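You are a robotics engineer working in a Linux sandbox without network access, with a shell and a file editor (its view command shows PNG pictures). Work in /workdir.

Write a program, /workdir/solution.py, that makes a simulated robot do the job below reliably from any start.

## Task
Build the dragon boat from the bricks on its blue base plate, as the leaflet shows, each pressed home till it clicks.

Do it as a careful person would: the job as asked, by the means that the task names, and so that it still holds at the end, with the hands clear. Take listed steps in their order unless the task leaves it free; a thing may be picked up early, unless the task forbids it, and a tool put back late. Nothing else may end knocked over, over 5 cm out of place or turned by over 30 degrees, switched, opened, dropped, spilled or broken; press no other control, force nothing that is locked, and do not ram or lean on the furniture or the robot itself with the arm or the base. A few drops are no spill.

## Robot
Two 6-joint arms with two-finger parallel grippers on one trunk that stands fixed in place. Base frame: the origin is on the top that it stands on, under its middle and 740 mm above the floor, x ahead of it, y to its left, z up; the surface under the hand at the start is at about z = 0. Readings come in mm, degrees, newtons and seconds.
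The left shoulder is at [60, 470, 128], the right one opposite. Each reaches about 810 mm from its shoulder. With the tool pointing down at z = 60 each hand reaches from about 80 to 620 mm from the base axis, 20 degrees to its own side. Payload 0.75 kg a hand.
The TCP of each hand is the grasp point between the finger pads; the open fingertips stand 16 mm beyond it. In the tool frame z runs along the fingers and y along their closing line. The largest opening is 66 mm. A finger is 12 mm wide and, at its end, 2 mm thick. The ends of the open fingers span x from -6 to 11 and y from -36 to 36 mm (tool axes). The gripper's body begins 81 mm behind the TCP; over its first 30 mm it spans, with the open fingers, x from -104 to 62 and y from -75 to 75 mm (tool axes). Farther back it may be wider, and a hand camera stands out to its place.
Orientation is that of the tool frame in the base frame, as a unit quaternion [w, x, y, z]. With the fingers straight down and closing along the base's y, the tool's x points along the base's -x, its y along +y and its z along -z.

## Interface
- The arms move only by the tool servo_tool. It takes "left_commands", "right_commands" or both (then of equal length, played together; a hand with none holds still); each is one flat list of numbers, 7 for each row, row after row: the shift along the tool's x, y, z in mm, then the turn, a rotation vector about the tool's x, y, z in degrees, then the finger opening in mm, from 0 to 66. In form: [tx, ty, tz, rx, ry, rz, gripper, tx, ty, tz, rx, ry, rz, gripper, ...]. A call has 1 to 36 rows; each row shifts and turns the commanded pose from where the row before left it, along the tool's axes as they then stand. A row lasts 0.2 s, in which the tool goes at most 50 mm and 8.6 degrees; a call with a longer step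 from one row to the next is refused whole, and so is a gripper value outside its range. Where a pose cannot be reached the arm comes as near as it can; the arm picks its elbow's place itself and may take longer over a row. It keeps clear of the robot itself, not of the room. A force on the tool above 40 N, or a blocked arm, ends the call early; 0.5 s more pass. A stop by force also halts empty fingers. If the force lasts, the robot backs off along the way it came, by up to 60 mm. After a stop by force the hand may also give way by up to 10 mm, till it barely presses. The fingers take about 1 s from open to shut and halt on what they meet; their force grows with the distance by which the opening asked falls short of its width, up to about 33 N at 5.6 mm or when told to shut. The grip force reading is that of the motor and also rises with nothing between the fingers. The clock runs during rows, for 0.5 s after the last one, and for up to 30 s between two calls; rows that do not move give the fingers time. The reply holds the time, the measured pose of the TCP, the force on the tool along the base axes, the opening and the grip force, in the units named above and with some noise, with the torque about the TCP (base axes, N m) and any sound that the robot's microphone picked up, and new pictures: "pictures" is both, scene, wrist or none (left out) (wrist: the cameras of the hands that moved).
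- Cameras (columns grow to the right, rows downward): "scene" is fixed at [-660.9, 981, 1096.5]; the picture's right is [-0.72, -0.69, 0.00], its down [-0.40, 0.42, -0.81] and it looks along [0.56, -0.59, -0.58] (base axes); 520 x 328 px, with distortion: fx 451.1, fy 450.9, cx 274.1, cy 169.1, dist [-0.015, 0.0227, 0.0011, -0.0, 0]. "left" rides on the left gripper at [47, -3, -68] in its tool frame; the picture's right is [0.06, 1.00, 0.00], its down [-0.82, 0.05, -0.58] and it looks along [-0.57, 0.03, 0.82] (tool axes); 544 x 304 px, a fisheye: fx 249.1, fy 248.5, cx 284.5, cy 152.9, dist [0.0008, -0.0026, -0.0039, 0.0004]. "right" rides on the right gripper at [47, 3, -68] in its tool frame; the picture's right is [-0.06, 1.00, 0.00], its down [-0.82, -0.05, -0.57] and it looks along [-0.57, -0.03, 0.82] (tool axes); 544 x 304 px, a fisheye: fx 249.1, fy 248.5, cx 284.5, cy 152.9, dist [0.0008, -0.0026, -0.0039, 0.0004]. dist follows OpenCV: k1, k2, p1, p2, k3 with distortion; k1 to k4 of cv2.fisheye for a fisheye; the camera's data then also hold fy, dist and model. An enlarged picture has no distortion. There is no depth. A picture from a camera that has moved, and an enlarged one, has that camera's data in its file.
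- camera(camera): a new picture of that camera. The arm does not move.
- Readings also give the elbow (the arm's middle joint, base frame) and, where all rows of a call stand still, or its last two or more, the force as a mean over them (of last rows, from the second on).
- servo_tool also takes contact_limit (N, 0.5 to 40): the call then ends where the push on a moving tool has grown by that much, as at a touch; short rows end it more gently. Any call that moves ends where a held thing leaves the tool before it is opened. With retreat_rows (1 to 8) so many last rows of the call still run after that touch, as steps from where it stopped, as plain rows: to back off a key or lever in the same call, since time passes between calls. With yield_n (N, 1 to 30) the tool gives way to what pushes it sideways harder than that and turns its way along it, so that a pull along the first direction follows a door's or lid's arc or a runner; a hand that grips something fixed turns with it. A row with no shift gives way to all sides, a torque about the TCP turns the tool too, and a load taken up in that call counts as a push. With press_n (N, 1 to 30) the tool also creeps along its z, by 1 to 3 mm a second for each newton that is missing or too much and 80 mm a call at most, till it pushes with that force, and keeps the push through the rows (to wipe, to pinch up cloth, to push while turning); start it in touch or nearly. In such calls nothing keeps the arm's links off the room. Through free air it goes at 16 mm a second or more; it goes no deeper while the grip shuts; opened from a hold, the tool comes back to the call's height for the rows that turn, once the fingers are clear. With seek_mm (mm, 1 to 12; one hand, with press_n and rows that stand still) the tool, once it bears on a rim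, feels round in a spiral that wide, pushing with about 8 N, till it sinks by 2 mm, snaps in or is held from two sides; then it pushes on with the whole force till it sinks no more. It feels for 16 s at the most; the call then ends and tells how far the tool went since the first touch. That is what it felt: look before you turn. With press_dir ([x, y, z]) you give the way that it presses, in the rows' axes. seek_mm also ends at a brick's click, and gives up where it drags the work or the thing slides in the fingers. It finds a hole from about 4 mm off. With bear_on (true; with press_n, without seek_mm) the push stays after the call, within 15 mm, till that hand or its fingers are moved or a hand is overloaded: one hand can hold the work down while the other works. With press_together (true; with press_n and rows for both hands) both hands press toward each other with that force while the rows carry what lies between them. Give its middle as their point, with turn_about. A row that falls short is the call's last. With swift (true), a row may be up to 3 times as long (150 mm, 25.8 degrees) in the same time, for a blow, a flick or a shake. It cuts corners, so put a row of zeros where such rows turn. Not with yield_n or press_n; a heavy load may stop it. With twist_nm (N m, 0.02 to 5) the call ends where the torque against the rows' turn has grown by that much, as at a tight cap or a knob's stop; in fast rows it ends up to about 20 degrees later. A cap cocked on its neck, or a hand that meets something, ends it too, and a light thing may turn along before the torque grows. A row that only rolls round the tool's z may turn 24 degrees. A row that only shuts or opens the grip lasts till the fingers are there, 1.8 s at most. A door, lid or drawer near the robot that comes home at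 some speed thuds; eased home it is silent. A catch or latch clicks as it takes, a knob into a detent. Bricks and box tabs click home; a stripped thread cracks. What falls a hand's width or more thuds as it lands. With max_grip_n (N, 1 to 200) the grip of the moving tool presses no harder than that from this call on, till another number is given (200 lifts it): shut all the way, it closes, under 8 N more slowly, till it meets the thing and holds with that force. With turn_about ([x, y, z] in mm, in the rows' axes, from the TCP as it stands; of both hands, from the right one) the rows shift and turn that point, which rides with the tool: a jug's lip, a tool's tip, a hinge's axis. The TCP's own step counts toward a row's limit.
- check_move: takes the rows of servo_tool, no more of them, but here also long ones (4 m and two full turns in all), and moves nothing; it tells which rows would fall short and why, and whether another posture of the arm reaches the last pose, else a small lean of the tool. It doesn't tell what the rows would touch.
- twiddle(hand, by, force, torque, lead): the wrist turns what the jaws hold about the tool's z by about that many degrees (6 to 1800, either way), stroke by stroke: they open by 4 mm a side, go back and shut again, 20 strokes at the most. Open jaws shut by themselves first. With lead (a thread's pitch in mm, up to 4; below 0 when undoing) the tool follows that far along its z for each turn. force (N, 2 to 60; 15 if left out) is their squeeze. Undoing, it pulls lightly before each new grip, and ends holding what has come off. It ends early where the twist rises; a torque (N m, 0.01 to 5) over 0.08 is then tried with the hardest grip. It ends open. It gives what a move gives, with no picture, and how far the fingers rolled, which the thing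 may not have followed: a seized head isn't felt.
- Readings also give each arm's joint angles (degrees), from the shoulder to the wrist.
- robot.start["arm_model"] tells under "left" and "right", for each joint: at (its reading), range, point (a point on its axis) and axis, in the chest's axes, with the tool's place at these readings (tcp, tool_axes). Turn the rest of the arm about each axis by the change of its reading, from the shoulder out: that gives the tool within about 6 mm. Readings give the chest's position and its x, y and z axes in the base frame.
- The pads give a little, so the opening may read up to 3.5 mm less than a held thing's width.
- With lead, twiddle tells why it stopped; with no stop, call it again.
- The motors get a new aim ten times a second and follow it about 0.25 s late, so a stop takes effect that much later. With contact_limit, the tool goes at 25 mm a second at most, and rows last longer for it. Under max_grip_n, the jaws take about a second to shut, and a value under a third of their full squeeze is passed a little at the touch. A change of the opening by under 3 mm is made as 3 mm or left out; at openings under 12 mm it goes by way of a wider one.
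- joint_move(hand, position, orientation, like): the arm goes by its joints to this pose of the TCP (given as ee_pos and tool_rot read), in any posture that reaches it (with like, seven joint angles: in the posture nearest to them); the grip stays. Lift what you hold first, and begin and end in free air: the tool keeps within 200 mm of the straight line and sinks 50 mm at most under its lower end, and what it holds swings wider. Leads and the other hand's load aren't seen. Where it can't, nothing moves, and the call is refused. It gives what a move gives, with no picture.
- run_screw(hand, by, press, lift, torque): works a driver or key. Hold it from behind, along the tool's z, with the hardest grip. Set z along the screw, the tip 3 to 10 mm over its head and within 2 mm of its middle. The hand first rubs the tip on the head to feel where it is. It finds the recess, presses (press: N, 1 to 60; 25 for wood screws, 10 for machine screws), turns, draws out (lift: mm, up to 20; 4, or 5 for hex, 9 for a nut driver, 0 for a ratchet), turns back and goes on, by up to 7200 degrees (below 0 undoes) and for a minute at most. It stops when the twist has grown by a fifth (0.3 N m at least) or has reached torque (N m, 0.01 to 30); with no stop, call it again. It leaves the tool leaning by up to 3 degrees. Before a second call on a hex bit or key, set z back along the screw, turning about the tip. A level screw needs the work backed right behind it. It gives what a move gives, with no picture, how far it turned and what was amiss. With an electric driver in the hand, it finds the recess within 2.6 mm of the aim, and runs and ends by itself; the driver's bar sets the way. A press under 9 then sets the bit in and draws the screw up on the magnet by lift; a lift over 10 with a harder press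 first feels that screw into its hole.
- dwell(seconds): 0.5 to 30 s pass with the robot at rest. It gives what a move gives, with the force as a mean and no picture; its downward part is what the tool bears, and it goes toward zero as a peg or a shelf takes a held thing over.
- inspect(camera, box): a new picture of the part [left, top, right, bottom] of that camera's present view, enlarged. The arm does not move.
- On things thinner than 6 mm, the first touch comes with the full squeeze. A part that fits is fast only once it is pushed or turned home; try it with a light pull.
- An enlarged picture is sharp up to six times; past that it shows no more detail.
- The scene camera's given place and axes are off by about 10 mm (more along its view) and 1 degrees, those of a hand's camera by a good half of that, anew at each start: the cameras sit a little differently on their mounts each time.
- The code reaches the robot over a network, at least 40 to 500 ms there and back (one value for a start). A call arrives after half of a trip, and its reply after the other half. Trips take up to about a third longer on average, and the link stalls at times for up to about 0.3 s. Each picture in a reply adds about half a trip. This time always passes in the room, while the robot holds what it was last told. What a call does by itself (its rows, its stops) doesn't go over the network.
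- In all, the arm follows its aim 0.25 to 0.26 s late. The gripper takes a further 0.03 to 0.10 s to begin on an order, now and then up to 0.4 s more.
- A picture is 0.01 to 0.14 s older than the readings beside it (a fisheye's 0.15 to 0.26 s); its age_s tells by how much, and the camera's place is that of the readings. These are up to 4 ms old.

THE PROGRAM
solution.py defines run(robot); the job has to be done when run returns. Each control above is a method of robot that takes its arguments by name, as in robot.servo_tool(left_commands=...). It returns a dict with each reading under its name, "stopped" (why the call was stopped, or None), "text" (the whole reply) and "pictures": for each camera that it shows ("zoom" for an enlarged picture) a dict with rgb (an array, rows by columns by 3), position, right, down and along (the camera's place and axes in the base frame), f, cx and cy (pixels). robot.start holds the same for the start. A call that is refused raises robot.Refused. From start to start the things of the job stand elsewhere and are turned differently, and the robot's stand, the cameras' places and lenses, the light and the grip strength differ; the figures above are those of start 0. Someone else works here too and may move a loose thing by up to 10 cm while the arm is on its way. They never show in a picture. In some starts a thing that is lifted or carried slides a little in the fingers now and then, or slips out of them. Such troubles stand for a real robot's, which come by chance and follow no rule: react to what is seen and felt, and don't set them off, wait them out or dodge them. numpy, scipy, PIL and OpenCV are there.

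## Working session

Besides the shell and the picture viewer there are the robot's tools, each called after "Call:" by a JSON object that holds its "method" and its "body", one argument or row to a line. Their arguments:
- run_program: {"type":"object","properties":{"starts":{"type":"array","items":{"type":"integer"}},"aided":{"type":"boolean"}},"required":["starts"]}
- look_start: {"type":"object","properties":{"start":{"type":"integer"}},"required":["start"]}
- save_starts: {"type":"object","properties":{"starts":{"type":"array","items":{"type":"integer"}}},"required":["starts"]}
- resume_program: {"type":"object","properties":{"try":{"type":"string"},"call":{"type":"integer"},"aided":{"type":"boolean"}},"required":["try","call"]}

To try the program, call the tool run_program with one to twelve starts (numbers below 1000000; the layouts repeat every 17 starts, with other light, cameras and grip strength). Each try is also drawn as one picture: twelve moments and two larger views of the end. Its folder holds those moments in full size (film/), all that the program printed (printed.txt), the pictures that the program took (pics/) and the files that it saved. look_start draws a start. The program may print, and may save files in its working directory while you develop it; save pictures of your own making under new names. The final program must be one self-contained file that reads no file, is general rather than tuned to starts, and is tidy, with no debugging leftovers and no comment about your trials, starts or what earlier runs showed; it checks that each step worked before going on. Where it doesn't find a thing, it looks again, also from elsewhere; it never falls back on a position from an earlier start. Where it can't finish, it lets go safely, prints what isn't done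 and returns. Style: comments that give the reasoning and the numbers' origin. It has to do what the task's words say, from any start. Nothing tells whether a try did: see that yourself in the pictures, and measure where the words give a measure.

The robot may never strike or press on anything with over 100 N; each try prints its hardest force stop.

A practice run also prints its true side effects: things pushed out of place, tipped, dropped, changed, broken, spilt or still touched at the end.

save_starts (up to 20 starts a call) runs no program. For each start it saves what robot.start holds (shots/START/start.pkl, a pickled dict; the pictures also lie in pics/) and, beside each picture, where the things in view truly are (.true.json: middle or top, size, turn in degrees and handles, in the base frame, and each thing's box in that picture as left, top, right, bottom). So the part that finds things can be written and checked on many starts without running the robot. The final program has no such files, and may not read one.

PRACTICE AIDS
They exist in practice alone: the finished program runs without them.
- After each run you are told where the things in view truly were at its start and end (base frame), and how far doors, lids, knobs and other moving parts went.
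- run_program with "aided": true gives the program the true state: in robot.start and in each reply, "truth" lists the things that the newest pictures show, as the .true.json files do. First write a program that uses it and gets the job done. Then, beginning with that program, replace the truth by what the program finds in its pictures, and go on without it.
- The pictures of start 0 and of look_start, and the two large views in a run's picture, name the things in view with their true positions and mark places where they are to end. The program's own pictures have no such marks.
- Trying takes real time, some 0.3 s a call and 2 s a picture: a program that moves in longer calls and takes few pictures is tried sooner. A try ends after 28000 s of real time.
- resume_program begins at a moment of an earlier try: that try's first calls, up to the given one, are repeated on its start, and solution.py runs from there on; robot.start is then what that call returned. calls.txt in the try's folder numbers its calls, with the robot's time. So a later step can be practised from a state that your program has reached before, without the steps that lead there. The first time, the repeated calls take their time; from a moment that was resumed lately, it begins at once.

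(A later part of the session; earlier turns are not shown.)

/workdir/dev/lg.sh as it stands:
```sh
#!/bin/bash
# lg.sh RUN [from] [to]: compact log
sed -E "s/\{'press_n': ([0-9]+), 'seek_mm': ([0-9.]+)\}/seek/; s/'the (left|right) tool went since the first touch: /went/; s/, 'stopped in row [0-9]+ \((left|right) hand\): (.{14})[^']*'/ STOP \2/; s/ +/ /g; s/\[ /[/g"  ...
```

View /workdir/tmp/a.png

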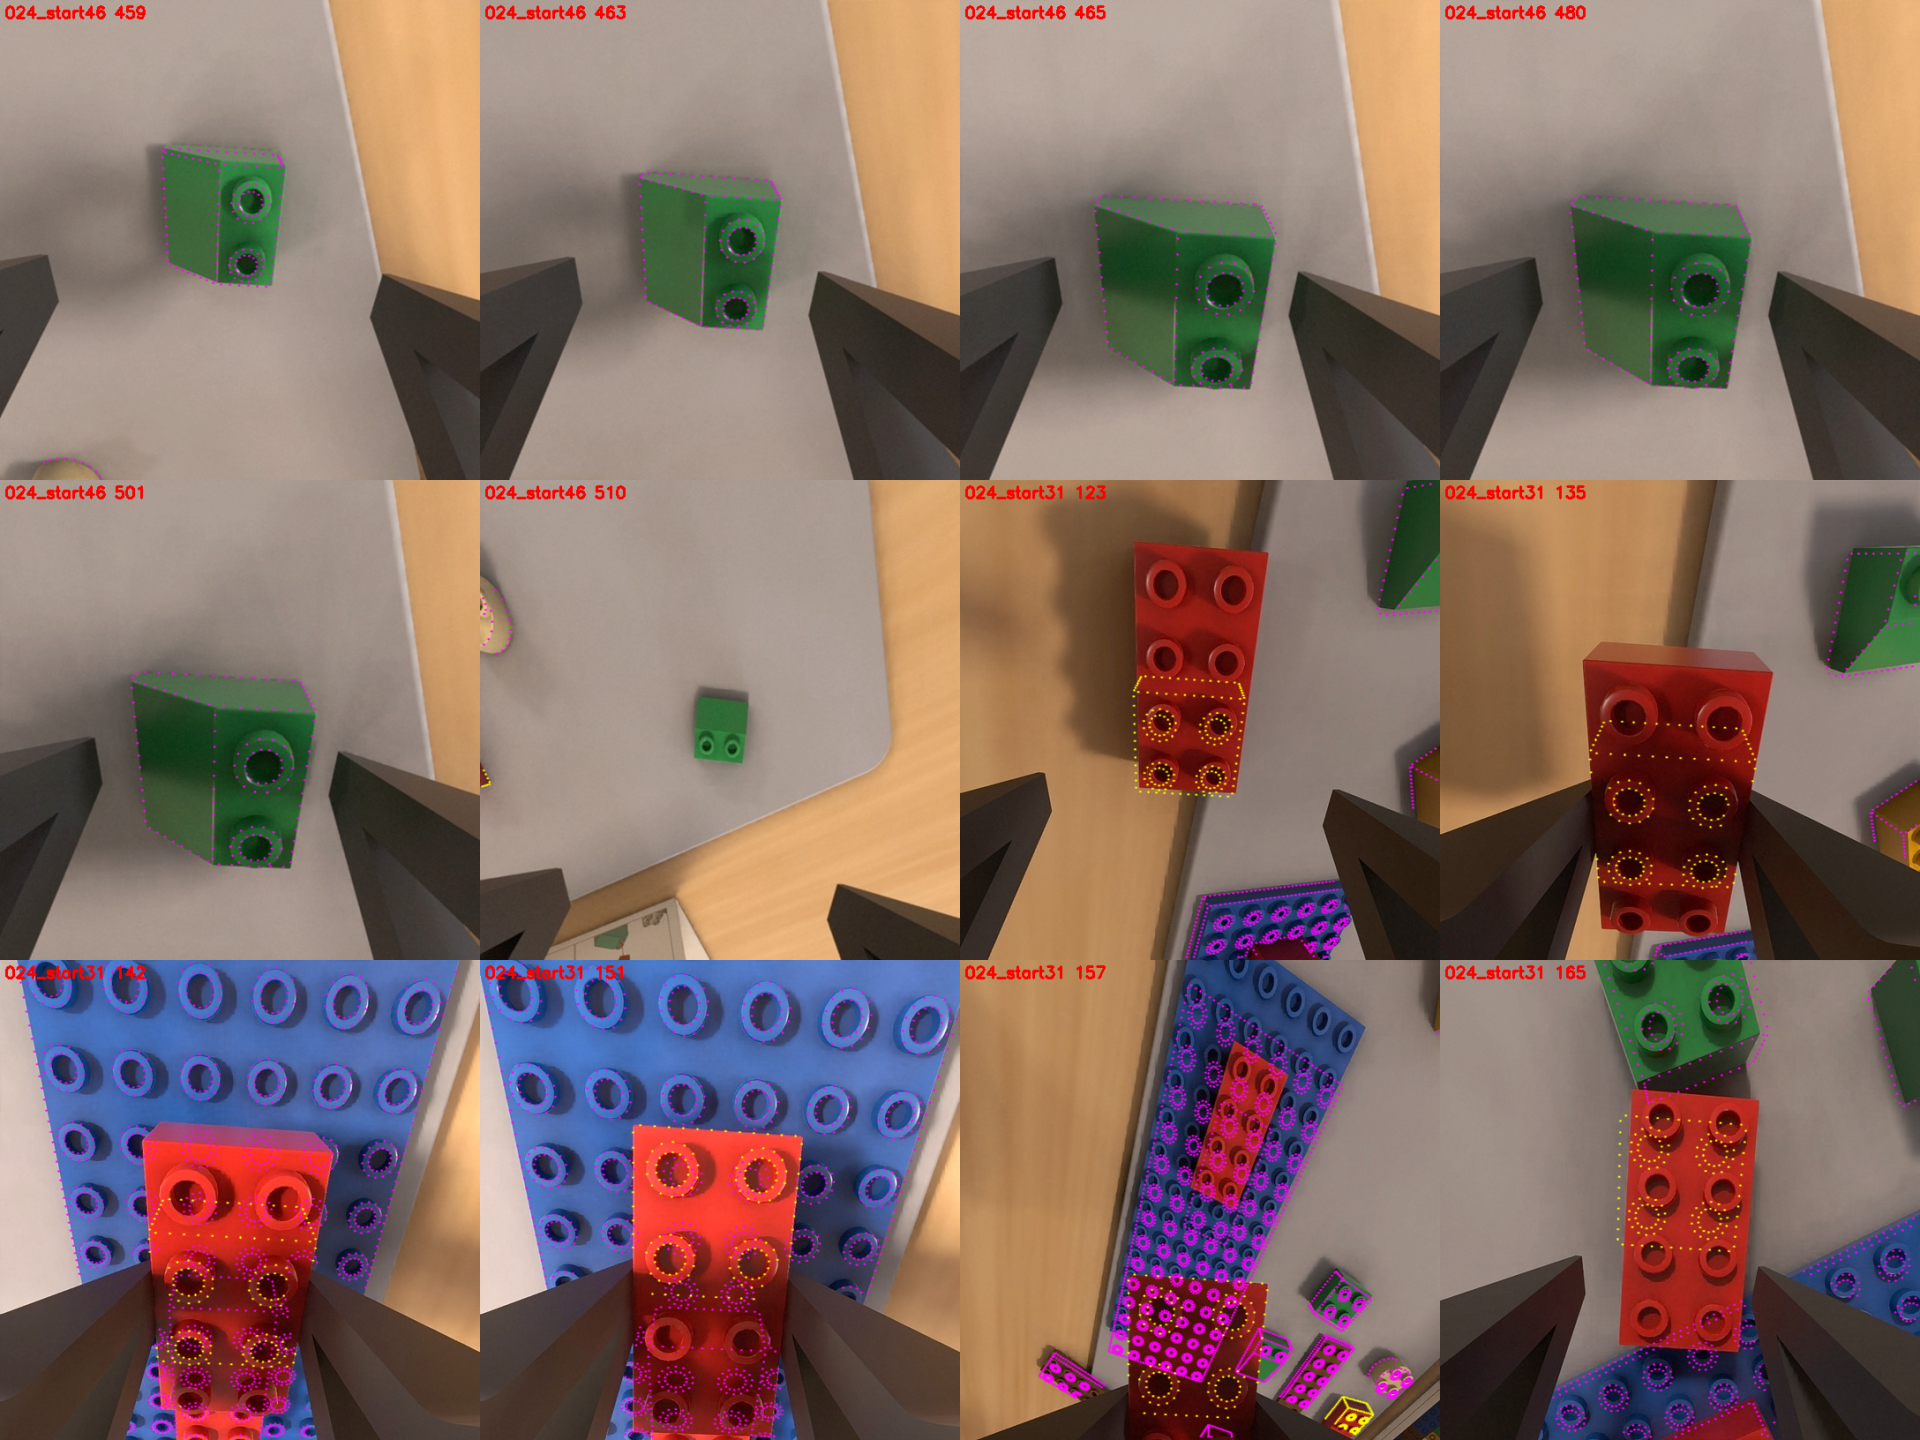

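```bash
cd /workdir
dev/lg.sh 024_start33 1002 1060 | cut -c1-130;  dev/lg.sh 024_start33 1112 1141 | cut -c1-130; dev/lg.sh 024_start30 742 772 | cut -c1-130
```

```text
1002 held [-0.4 0.1 0.6 0.6 -0.3] q 0.93 g 30.4
1002 press right orange 1x2 brick
1005 rel [1.4 1.7 27.6 0.4 -2. -0. ] hand [-0.6 0.1 0.4 -0. -0.2] q 0.89 0.70 plate [195.5 -48. 10.2 -91.3]
1008 rel [1.5 0.7 7.9 0.2 0.3 -0.2] hand [-0.8 0.1 0. 0.3 -0.1] q 0.88 0.69 plate [195.4 -47.7 10.3 -91.3]
1009 touch F [1.7, -0.2, 8.8]
1010 rel [1.2 0.9 4. 0.1 -0.1 -0.2] hand [-0.7 0.1 0.2 0.2 -0.1] q 0.89 0.69 plate [195.3 -47.9 10. -91.4]
1011 rub * [-2.1 -1.4] -> [0.9 0.3 3.9 -0.2] lead [0.6 -0.4 -0.5]
1012 rub [-1.4 -0.5] -> [0.8 0.2 3.6 0.3] lead [0.9 -0.3 -0.3]
1013 push 14 F [-2.5, -6.6, 20.7] [0.9 0.8 3.5 0.3] fast 19 t2370
1014 push 20 F [-1.7, -3.5, 26.5] [0.8 0.8 3.4 0.3] fast 19 t2372
1015 push 26 F [-1.0, -5.3, 29.5] [0.8 0.7 3.2 0.3] fast 19 t2375
1020 rel [0.4 -0.3 8.5 -0.4 0.3 -0. ] hand [-0.7 -0. -0.2 0.6 -0.4] q 0.88 0.65 plate [195.8 -48. 9.7 -91.4]
1021 touch F [0.8, 0.7, 7.6]
1022 rel [1.6 1. 3.9 0.4 -0.2 -0.1] hand [-0.7 -0.1 -0.2 0.7 -0.4] q 0.87 0.70 plate [195.1 -47.7 9.9 -91.3]
1023 rub * [-2.4 -1.6] -> [1.1 0.9 3.9 0.2] lead [0.7 -0.4 -0.1]
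1024 rub [-1.5 -1.3] -> [-0.2 0.7 4. -0. ] lead [0.8 -0.3 0.2]
1025 send servo_tool t2389 ['heard: pop']
1025 rub [0.4 -1.1] -> [-0.3 0.6 4.1 -0. ] lead [0.9 0.2 -0.2]
1026 rub [0.6 -1. ] -> [-0.4 0.5 4.1 -0. ] lead [1. 0.4 -0.3]
1027 send servo_tool t2392 ['heard: click']
1027 rub [0.8 -0.9] -> [1.6 -0.8 4.1 -0. ] lead [0.8 0. -0.3]
1028 rub * [-3.5 1.1] -> [0.8 -0.2 4.1 0.2] lead [0.5 -1. -0.2]
1029 send servo_tool t2396 ['heard: pop']
1029 rub [-2.2 0.2] -> [-3.4 -0.4 3.9 0.1] lead [0.4 -0.2 0.3]
1030 rub [2.9 0.5] -> [-0.9 -0.4 4.1 0.4] lead [0.2 0.1 0.3]
1031 rub [0. 0.9] -> [-0.8 -0.4 4.1 0. ] lead [-0.1 -0.3 0.1]
1032 rub [-0.1 0.9] -> [-0.9 -0.2 4.1 0. ] lead [-0.3 -0.3 0.2]
1033 rel [-0.6 0. 3.7 0.7 0. 0.1] hand [-0.6 -0.1 0.1 0.5 -0.5] q 0.84 0.66 plate [195.4 -47.7 9.8 -91.4]
1034 bear 1.5 [-0.7 0.1 3.7 0.2]
1035 rub * [1.5 1.4] -> [-0.7 0. 3.7 0.2] lead [-0.6 0.4 0.5]
1036 rub [1.1 1.1] -> [1.7 -0.7 3.8 -0.1] lead [-0.5 -0.1 0.1]
1037 send servo_tool t2409 ['heard: click']
1037 rub [-2.1 1.8] -> [1.3 0.2 4. -0.1] lead [-0.6 -0.8 -0.2]
1038 send servo_tool t2411 ['heard: pop']
1038 rub [-1.7 0.8] -> [-0.6 0.8 3.9 0.1] lead [-0.7 -0.6 -0.1]
1039 rub [1.1 -0.1] -> [-0. 0.8 3.9 0.2] lead [-0.4 0.2 0.1]
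1040 send servo_tool t2414 ['heard: click']
1040 rub * [1.7 -1.4] -> [1.7 0.3 3.9 -0.2] lead [0.4 0.1 -0. ]
1041 rub [-1.3 -0.4] -> [1.2 0.7 3.8 -0.2] lead [0.1 -0.3 -0.1]
1042 rub [-0.5 -1.1] -> [1.1 0.8 3.7 -0.2] lead [0.5 -0.3 -0.5]
1043 rub [-0.4 -1.2] -> [1.1 0.7 3.6 0.3] lead [0.4 0.2 -0. ]
1044 rub [-0.3 -1.2] -> [1.1 0.5 3.5 0.1] lead [0.5 0.2 0.4]
1045 rub * [-1.7 -2.1] -> [0.8 0.6 3.5 0.2] lead [0.8 -0.4 -0.2]
1046 rub [-1.1 -1.9] -> [0.3 0.5 3.5 -0.1] lead [1.1 -0.3 0.2]
1047 rub [-0.4 -1.8] -> [0.1 0.2 3.5 -0.1] lead [0.9 0.2 -0.2]
1048 rub [-0.2 -1.5] -> [0.5 -0.4 3.8 0. ] lead [0.9 -0.2 -0.1]
1049 rub [-0.8 -0.7] -> [0.5 -0.5 3.9 0. ] lead [1. -0.5 -0.2]
1050 rub * [-2.3 0.9] -> [0.6 -0.3 3.8 0.4] lead [0.5 -0.8 0.2]
1051 send servo_tool t2434 ['heard: pop']
1051 rub [-2. 0.4] -> [-1.7 -0.4 3.7 0.4] lead [0.3 -0.7 0.7]
1052 rub [1.3 0.6] -> [-0.7 -0.1 3.7 0.2] lead [-0.1 0.3 0.8]
1053 rel [-0.6 0.1 3.7 0.5 0.1 0.1] hand [-0.6 -0.1 0.1 0.7 -0.7] q 0.83 0.65 plate [194.8 -47.6 9.7 -91.3]
1057 rel [1. -0.9 7.9 -0.1 0.1 0.2] hand [-0.6 -0.1 -0. 0.7 -0.7] q 0.85 0.65 plate [195.2 -47.9 9.6 -91.3]
1058 touch F [0.2, -0.5, 5.8]
1059 rel [1.3 1.2 3.6 0.6 -0.2 0.2] hand [-0.5 -0.2 0.1 0.6 -0.8] q 0.82 0.68 plate [194.9 -47.8 9.6 -91.4]
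1060 rub * [-2. -1.9] -> [1. 1.1 3.5 0. ] lead [0.5 -0.3 0.3]
1112 rub [0.1 -1.1] -> [-0.9 0.6 3.8 0.1] lead [0.4 0.2 0.4]
1113 rub [0.1 -1.1] -> [-1.1 0.4 3.8 -0.2] lead [0.4 0.3 0.4]
1114 rub [0.4 -0.9] -> [-0.5 0.1 3.8 -0.1] lead [0.5 0.4 -0.3]
1115 send servo_tool t2537 ['heard: pop']
1115 rub [-0.9 -0.2] -> [-0.8 0.2 3.8 -0.1] lead [0.4 -0.2 -0.3]
1116 rel [-1.2 -0.4 3.7 -0.8 1.7 0.9] hand [-0.5 -0.2 0. 1. -1. ] q 0.78 0.67 plate [196.7 -48.4 9.9 -92.4]
1117 !! press_home the orange 1x2 brick does not find its studs
1121 find_boat [196.3 -48.9 9. 0.4 -0.5 -92.4]
1121 press right orange 1x2 brick
1124 rel [1.3 -2.8 31.4 0. 0.2 -0.1] hand [-0.6 -0.2 -0. 0.9 -0.9] q 0.82 0.66 plate [197.1 -48.6 9.8 -92.4]
1126 rel [2.2 1.1 6.9 0.1 -0.2 0.1] hand [-0.6 -0.2 -0. 0.9 -0.9] q 0.84 0.68 plate [196.5 -48.4 10.1 -92.3]
1127 touch F [-0.2, -0.1, 4.5]
1128 rel [-0.8 1. 3.5 0.1 0.1 0. ] hand [-0.5 -0.2 0.1 0.8 -1. ] q 0.83 0.67 plate [196.4 -48.1 10. -92.3]
1129 rub * [1.3 -1.8] -> [-0.7 0.9 3.5 0.2] lead [0.5 0.6 -0.1]
1130 send servo_tool t2563 ['heard: click']
1130 rub [1.1 -1.3] -> [0.5 -0.5 3.1 0. ] lead [0.4 0.7 0.3]
1131 push 14 F [0.8, 0.3, 14.3] [0. 0.4 -0.4 -0.3] fast 19 t2566
1132 push 20 F [-0.9, 0.7, 20.9] [-0.1 0.4 -0.6 -0.3] fast 19 t2568
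1133 send servo_tool t2571 ['heard: click']
1133 push 26 F [-0.9, -0.7, 25.8] [-0.2 0.5 -1.2 -0.3] fast 20 t2571
1137 BUILT 20 [0.3 -0.2 0.9 0. 0.2 0.3] fast 20 t2577 0.87
1140 find_boat [197. -49.1 9.1 0.6 -0.3 -92.5]
1141 cpu 76 t2590
 742 held [0.3 0.2 0.6 0.1 -0. ] q 0.91 g 30.5
 742 press right orange 1x2 brick
 746 rel [1.9 -1.3 28.1 -0.2 -1.2 0.2] hand [0.2 0.2 0.5 -0.3 0.1] q 0.87 0.86 plate [219.6 -0.9 9.1 -89.1]
 749 rel [2.2 0.1 7.4 0. 0.1 -0. ] hand [0.1 0.2 0.3 -0.1 0.1] q 0.89 0.82 plate [219.9 -0.7 9. -89.2]
 750 touch F [0.0, -1.5, 5.9]
 751 rel [1.2 0.7 4. 0. -0. -0. ] hand [0.2 0.2 0.4 -0.2 0.1] q 0.89 0.83 plate [220.2 -1. 9. -89.2]
 752 rub * [-2.1 -1.2] -> [0.2 0.4 3.9 0.1] lead [0.4 -0.4 -0.1]
 753 rub [-0.5 -0.8] -> [-0.3 0.4 3.9 0.1] lead [0.6 -0.3 0.3]
 754 rub [0.6 -0.8] -> [0.2 0.1 4. 0.1] lead [0.7 0.2 0.4]
 755 rub * [-2.1 -0.1] -> [-0.7 0.1 3.7 -0. ] lead [0.2 -0.5 0.2]
 756 rel [-0.4 0.1 3.9 -0.1 0.4 -0.1] hand [0.1 0.2 0.3 -0.2 0.1] q 0.88 0.83 plate [219.5 -0.9 8.8 -89.2]
 757 send servo_tool t1485 ['heard: pop']
 757 bear 1.5 [-0.9 0.1 3.9 -0.1]
 758 rub * [1.8 1.2] -> [-0.7 0.1 3.9 -0.1] lead [-0.4 0.5 0. ]
 759 send servo_tool t1488 ['heard: click']
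 759 rub [1. 1.1] -> [0.8 -0.1 4.3 0.1] lead [-0.5 0.2 -0.2]
 760 rub [-1.1 1.2] -> [0.8 -0.1 4.3 0.1] lead [-0.7 -0.5 0.3]
 761 rub [-1.1 1.2] -> [0.3 0.4 4.2 0.1] lead [-0.7 -0.7 0.3]
 762 rub [-0.7 0.7] -> [-0.2 1.1 2.6 0.1] lead [-0.7 -0.8 0.4]
 763 send servo_tool t1494 ['heard: click']
 763 push 14 F [0.1, -1.8, 16.5] [-0.1 0.8 -0.2 -0. ] fast 20 t1494
 767 BUILT 20 [-0. 0.7 0.5 -0.1 0.4 0. ] fast 20 t1500 0.93
 770 find_boat [219.7 -0.6 8.6 0. 0.1 -89.2]
 772 cpu 44 t1514
```

```bash
cd /workdir && wc -l dev/src/* && cat dev/mk.sh && cat dev/exp/lim.py
```

```text
   73 dev/src/10_geom.py
  169 dev/src/20_shapes.py
  127 dev/src/30_vision.py
  134 dev/src/35_recognise.py
   81 dev/src/36_toppled.py
  271 dev/src/40_arm.py
   50 dev/src/50_calibrate.py
  200 dev/src/60_scene.py
  216 dev/src/70_plan.py
  508 dev/src/80_builder.py
   12 dev/src/90_run.py
 1841 total
#!/bin/bash
# mk.sh [experiment.py]: builds solution.py from the sources (+ debugging + experiment)
cd /workdir
if [ "$1" = final ]; then cat dev/src/*.py > solution.py; else cat dev/src/*.py dev/debug.py $1 > solution.py; fi
python -c "import ast;ast.parse(open('solution.py').read())"
LIMIT[:]=[21,2600,6]
_step=Builder.step
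def step(s):
    top=[p for p in s.scene.loose if quarters(p.T)]
    if top and not s.scene.built and not any(a.load for a in s.arms) and s.scene.lost is None and NM[0]<3: s.take(top,s.scene.plate); s.put_down(next(a for a in s.arms if a.load),s.scene.plate)
    else: _step(s)
Builder.step=step
```

```bash
cd /workdir && cat dev/src/10_geom* dev/src/20_shapes*
```

```text
import copy
import itertools

import cv2
import numpy as np
from scipy.optimize import least_squares
from scipy.spatial.transform import Rotation


# ---------------------------------------------------------------- rigid poses
# A pose is a 4x4 matrix; lengths are mm, and angles degrees unless said otherwise.

def pose(rotation=np.eye(3), position=(0, 0, 0)):
    T = np.eye(4)
    T[:3, :3], T[:3, 3] = rotation, position
    return T


def shift(x=0.0, y=0.0, z=0.0):
    return pose(position=(x, y, z))


def turn(x=0.0, y=0.0, z=0.0):
    return pose(Rotation.from_rotvec([x, y, z], degrees=True).as_matrix())


def nudge(v):
    """The pose of a six-vector: shift, then rotation vector."""
    return shift(*v[:3]) @ turn(*v[3:])


def six(T):
    """The six-vector of a pose."""
    return np.r_[T[:3, 3], Rotation.from_matrix(T[:3, :3]).as_rotvec(degrees=True)]


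def inverse(T):
    return pose(T[:3, :3].T, -T[:3, :3].T @ T[:3, 3])


def apply(T, points):
    return np.asarray(points, float) @ T[:3, :3].T + T[:3, 3]


def unit(v):
    return v / (np.linalg.norm(v, axis=-1, keepdims=True) + 1e-12)


def norm(v):
    return np.linalg.norm(v, axis=-1)


def wrap(angle):
    return (angle + 180) % 360 - 180


def heading(T):
    return np.degrees(np.arctan2(T[1, 0], T[0, 0]))


def lean(T):
    """Angle between a pose's z and the vertical."""
    return np.degrees(np.arccos(np.clip(T[2, 2], -1, 1)))


def flat(x, y, z, yaw):
    return shift(x, y, z) @ turn(z=yaw)


def off_by(T, goal):
    """How far a pose is from its goal. A degree counts as a millimetre, as it moves the end of a long
    brick nearly that much; height matters less."""
    return norm(six(inverse(goal) @ T) * [1, 1, 0.6, 1, 1, 1])
# ---------------------------------------------------------------- bricks
# Sizes as measured in enlarged hand-camera pictures.
PITCH, BRICK_H, PLATE_H = 16.0, 19.25, 6.45
STUD_H, STUD_R, HOLE_R = 4.3, 4.62, 2.93
SEAM = 0.25         # each wall stands this much inside the stud grid
SLOPE_LIP = 6.5     # height of a sloped brick's low end
SIDEWAYS = ((1, 0, 0), (-1, 0, 0), (0, 1, 0), (0, -1, 0))


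class Shape:
    """Convex solids and studs, with points along all the edges that a picture may show.

    Each edge point has a direction and the normals of its two faces. Points on a stud's
    rim also have `bright`, the way to the rim's lit top, which is lighter than the hole
    and than the stud's wall; on other edges it is zero.
    """
    FIELDS = ('points', 'along', 'face_a', 'face_b', 'bright')

    def __init__(self):
        self.solids, self.studs, self.corners = [], np.zeros((0, 3)), np.zeros((0, 3))
        for field in self.FIELDS:
            setattr(self, field, np.zeros((0, 3)))

    def add_points(self, *columns):
        for field, column in zip(self.FIELDS, columns):
            setattr(self, field, np.vstack([getattr(self, field), np.broadcast_to(column, columns[0].shape)]))

    def add_edge(self, a, b, face_a, face_b):
        count = max(1, int(norm(b - a) / 2.5))
        share = (np.arange(count)[:, None] + 0.5) / count
        self.add_points(a + share * (b - a), unit(b - a), face_a, face_b, np.zeros(3))

    def add_prism(self, outline, sweep):
        """The solid that a convex outline sweeps out."""
        outline, sweep = np.array(outline, float), np.array(sweep, float)
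        axis, ahead = unit(sweep), np.roll(outline, -1, axis=0)
        walls = unit(np.cross(ahead - outline, axis))
        walls *= np.sign((outline[0] - outline.mean(0)) @ walls[0])
        for a, b, wall, before in zip(outline, ahead, walls, np.roll(walls, 1, axis=0)):
            self.add_edge(a, b, wall, -axis)
            self.add_edge(a + sweep, b + sweep, wall, axis)
            self.add_edge(a, a + sweep, wall, before)
        normals = np.vstack([walls, -axis, axis])
        anchors = np.vstack([outline, outline[0], outline[0] + sweep])
        self.solids.append((normals, (normals * anchors).sum(1)))
        self.corners = np.vstack([self.corners, outline, outline + sweep])

    def add_stud(self, top, may_topple):
        angle = np.linspace(0, 2 * np.pi, 14, endpoint=False)
        out = np.c_[np.cos(angle), np.sin(angle), 0 * angle]
        up = np.array([0.0, 0, 1])
        self.add_points(top + HOLE_R * out, np.cross(up, out), up, up, out)
        self.add_points(top + STUD_R * out, np.cross(up, out), up, up, -out)
        if may_topple:
            # Seen from the side or from behind, the rounded rim is an outline; these normals face only such views.
            self.add_points(top + (STUD_R - 0.4) * out - 0.2 * up, np.cross(up, out), unit(out - 1.5 * up), -up, 0 * up)
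        self.studs = np.vstack([self.studs, top])

    def add(self, other, T):
        R = T[:3, :3]
        self.add_points(apply(T, other.points), *(getattr(other, f) @ R.T for f in self.FIELDS[1:]))
        self.solids += [(n @ R.T, d + n @ R.T @ T[:3, 3]) for n, d in other.solids]
        self.studs = np.vstack([self.studs, apply(T, other.studs)])
        self.corners = np.vstack([self.corners, apply(T, other.corners)])
        return self

    @property
    def extremes(self):
        """Points whose hull takes in the whole shape, with its studs."""
        return np.vstack([self.corners, *(self.studs + STUD_R * np.array(way) for way in SIDEWAYS)])

    @property
    def outline(self):
        """The edge points, less those on the studs' tops."""
        return self.points[~self.bright.any(1)]

    def holds(self, point):
        """Whether the point lies in one of the solids."""
        return any(np.all(normals @ point < offsets + 2 * SEAM) for normals, offsets in self.solids)

    def hides(self, points, eye):
        """Which of the points (in this shape's frame) it hides from the eye."""
        hidden = np.zeros(len(points), bool)
        rays = eye - points
        for normals, offsets in self.solids:
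            # Shrunk by 0.15 mm, so that a solid does not hide its own edges.
            room, rate = offsets - 0.15 - points @ normals.T, rays @ normals.T
            cross = room / np.where(np.abs(rate) < 1e-9, 1e-9, rate)
            enter = np.where(rate < 0, cross, 0).max(1)
            leave = np.where(rate >= 0, cross, 1).min(1)
            hidden |= np.maximum(enter, 0) < np.minimum(leave, 1)
        if len(self.studs):
            rays = unit(rays)
            to_stud = self.studs - [0, 0, STUD_H / 2] - points[:, None]
            depth = np.einsum('psk,pk->ps', to_stud, rays)
            near = (to_stud ** 2).sum(2) - depth ** 2 < (STUD_R + 0.6) ** 2
            hidden |= (near & (depth > 0) & (to_stud[..., 2] > -STUD_H / 2 + 0.5)).any(1)
        return hidden


class Kind(Shape):
    """One sort of part. Its origin is the middle of its underside; x runs along its columns.

    A sloped brick has its studs in the first column and falls off toward +x.
    """

    def __init__(self, name, colour, columns, rows=2, height=BRICK_H, form='box'):
        super().__init__()
        self.name, self.colour, self.columns, self.form, self.height = name, colour, columns, form, height
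        self.half = np.array([columns, rows]) * PITCH / 2 - SEAM
        x, y = self.half
        if form == 'round':
            angle = np.linspace(0, 2 * np.pi, 24, endpoint=False)
            corners = np.c_[np.cos(angle), np.sin(angle), 0 * angle] * x / np.cos(angle[1] / 2)
            self.add_prism(corners, (0, 0, height))
        else:
            top = [(x, SLOPE_LIP), (PITCH - SEAM - x, height)] if form == 'slope' else [(x, height)]
            self.add_prism([(a, -y, z) for a, z in [(-x, 0), (x, 0), *top, (-x, height)]], (0, 2 * y, 0))
        for i, j in itertools.product(range(1 if form == 'slope' else columns), range(rows)):
            top = np.array([(i - (columns - 1) / 2) * PITCH, (j - (rows - 1) / 2) * PITCH, height + STUD_H])
            self.add_stud(top, may_topple=rows == 2)
        # The turns about z that leave it looking the same.
        self.turns = (0,) if form == 'slope' else (0, 90, 180, 270) if columns == rows else (0, 180)


class Part:
    """A part with its pose: in the base frame while it lies loose, in the tool frame while it is held.
    `doubts` counts the pictures in a row that did not show it so in the hand."""

    def __init__(self, kind, T):
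        self.kind, self.T, self.doubts = kind, T, 0

    @property
    def middle(self):
        return apply(self.T, [0, 0, self.kind.height / 2])


BASE = Kind('blue base plate', 'blue', 14, 6, PLATE_H)
RED4, RED3, RED2 = (Kind(f'red 2x{n} brick', 'red', n) for n in (4, 3, 2))
YELLOW = Kind('yellow 2x4 brick', 'yellow', 4)
BROWN = Kind('brown 2x6 plate', 'brown', 6, height=PLATE_H)
GREEN = Kind('green 2x2 brick', 'green', 2)
WHITE = Kind('white 2x2 brick', 'white', 2)
ROUND = Kind('beige round brick', 'beige', 2, form='round')
SLOPE2, SLOPE3 = (Kind(f'green 2x{n} slope', 'green', n, form='slope') for n in (2, 3))
ORANGE = Kind('orange 1x2 brick', 'orange', 1)
KINDS = (RED4, RED3, RED2, YELLOW, BROWN, GREEN, WHITE, ROUND, SLOPE2, SLOPE3, ORANGE)

# The leaflet's steps 2 to 9: each brick with the first of the plate's 14 columns that it covers.
# All stand on the two middle rows, but the brown oars lie crosswise. The head is at +x.
LEAFLET = ((RED4, 2), (RED2, 6), (RED4, 8),
           (YELLOW, 1), (YELLOW, 5), (YELLOW, 9),
           (BROWN, 4), (BROWN, 7),
           (GREEN, 1), (WHITE, 4), (WHITE, 7), (GREEN, 11),
           (SLOPE2, 1), (ROUND, 4), (ROUND, 7), (GREEN, 11),
           (ORANGE, 1), (RED3, 11),
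           (SLOPE3, 11),
           (ORANGE, 11))


def leaflet_slots():
    """Each brick with its pose in the plate's frame."""
    tops, slots = np.full(BASE.columns, PLATE_H), []
    for kind, first in LEAFLET:
        width, yaw = (2, 90) if kind is BROWN else (kind.columns, 0)
        level = tops[first:first + width].max()
        tops[first:first + width] = level + kind.height
        slots.append((kind, flat((first + (width - BASE.columns) / 2) * PITCH, 0, level, yaw)))
    return slots
```

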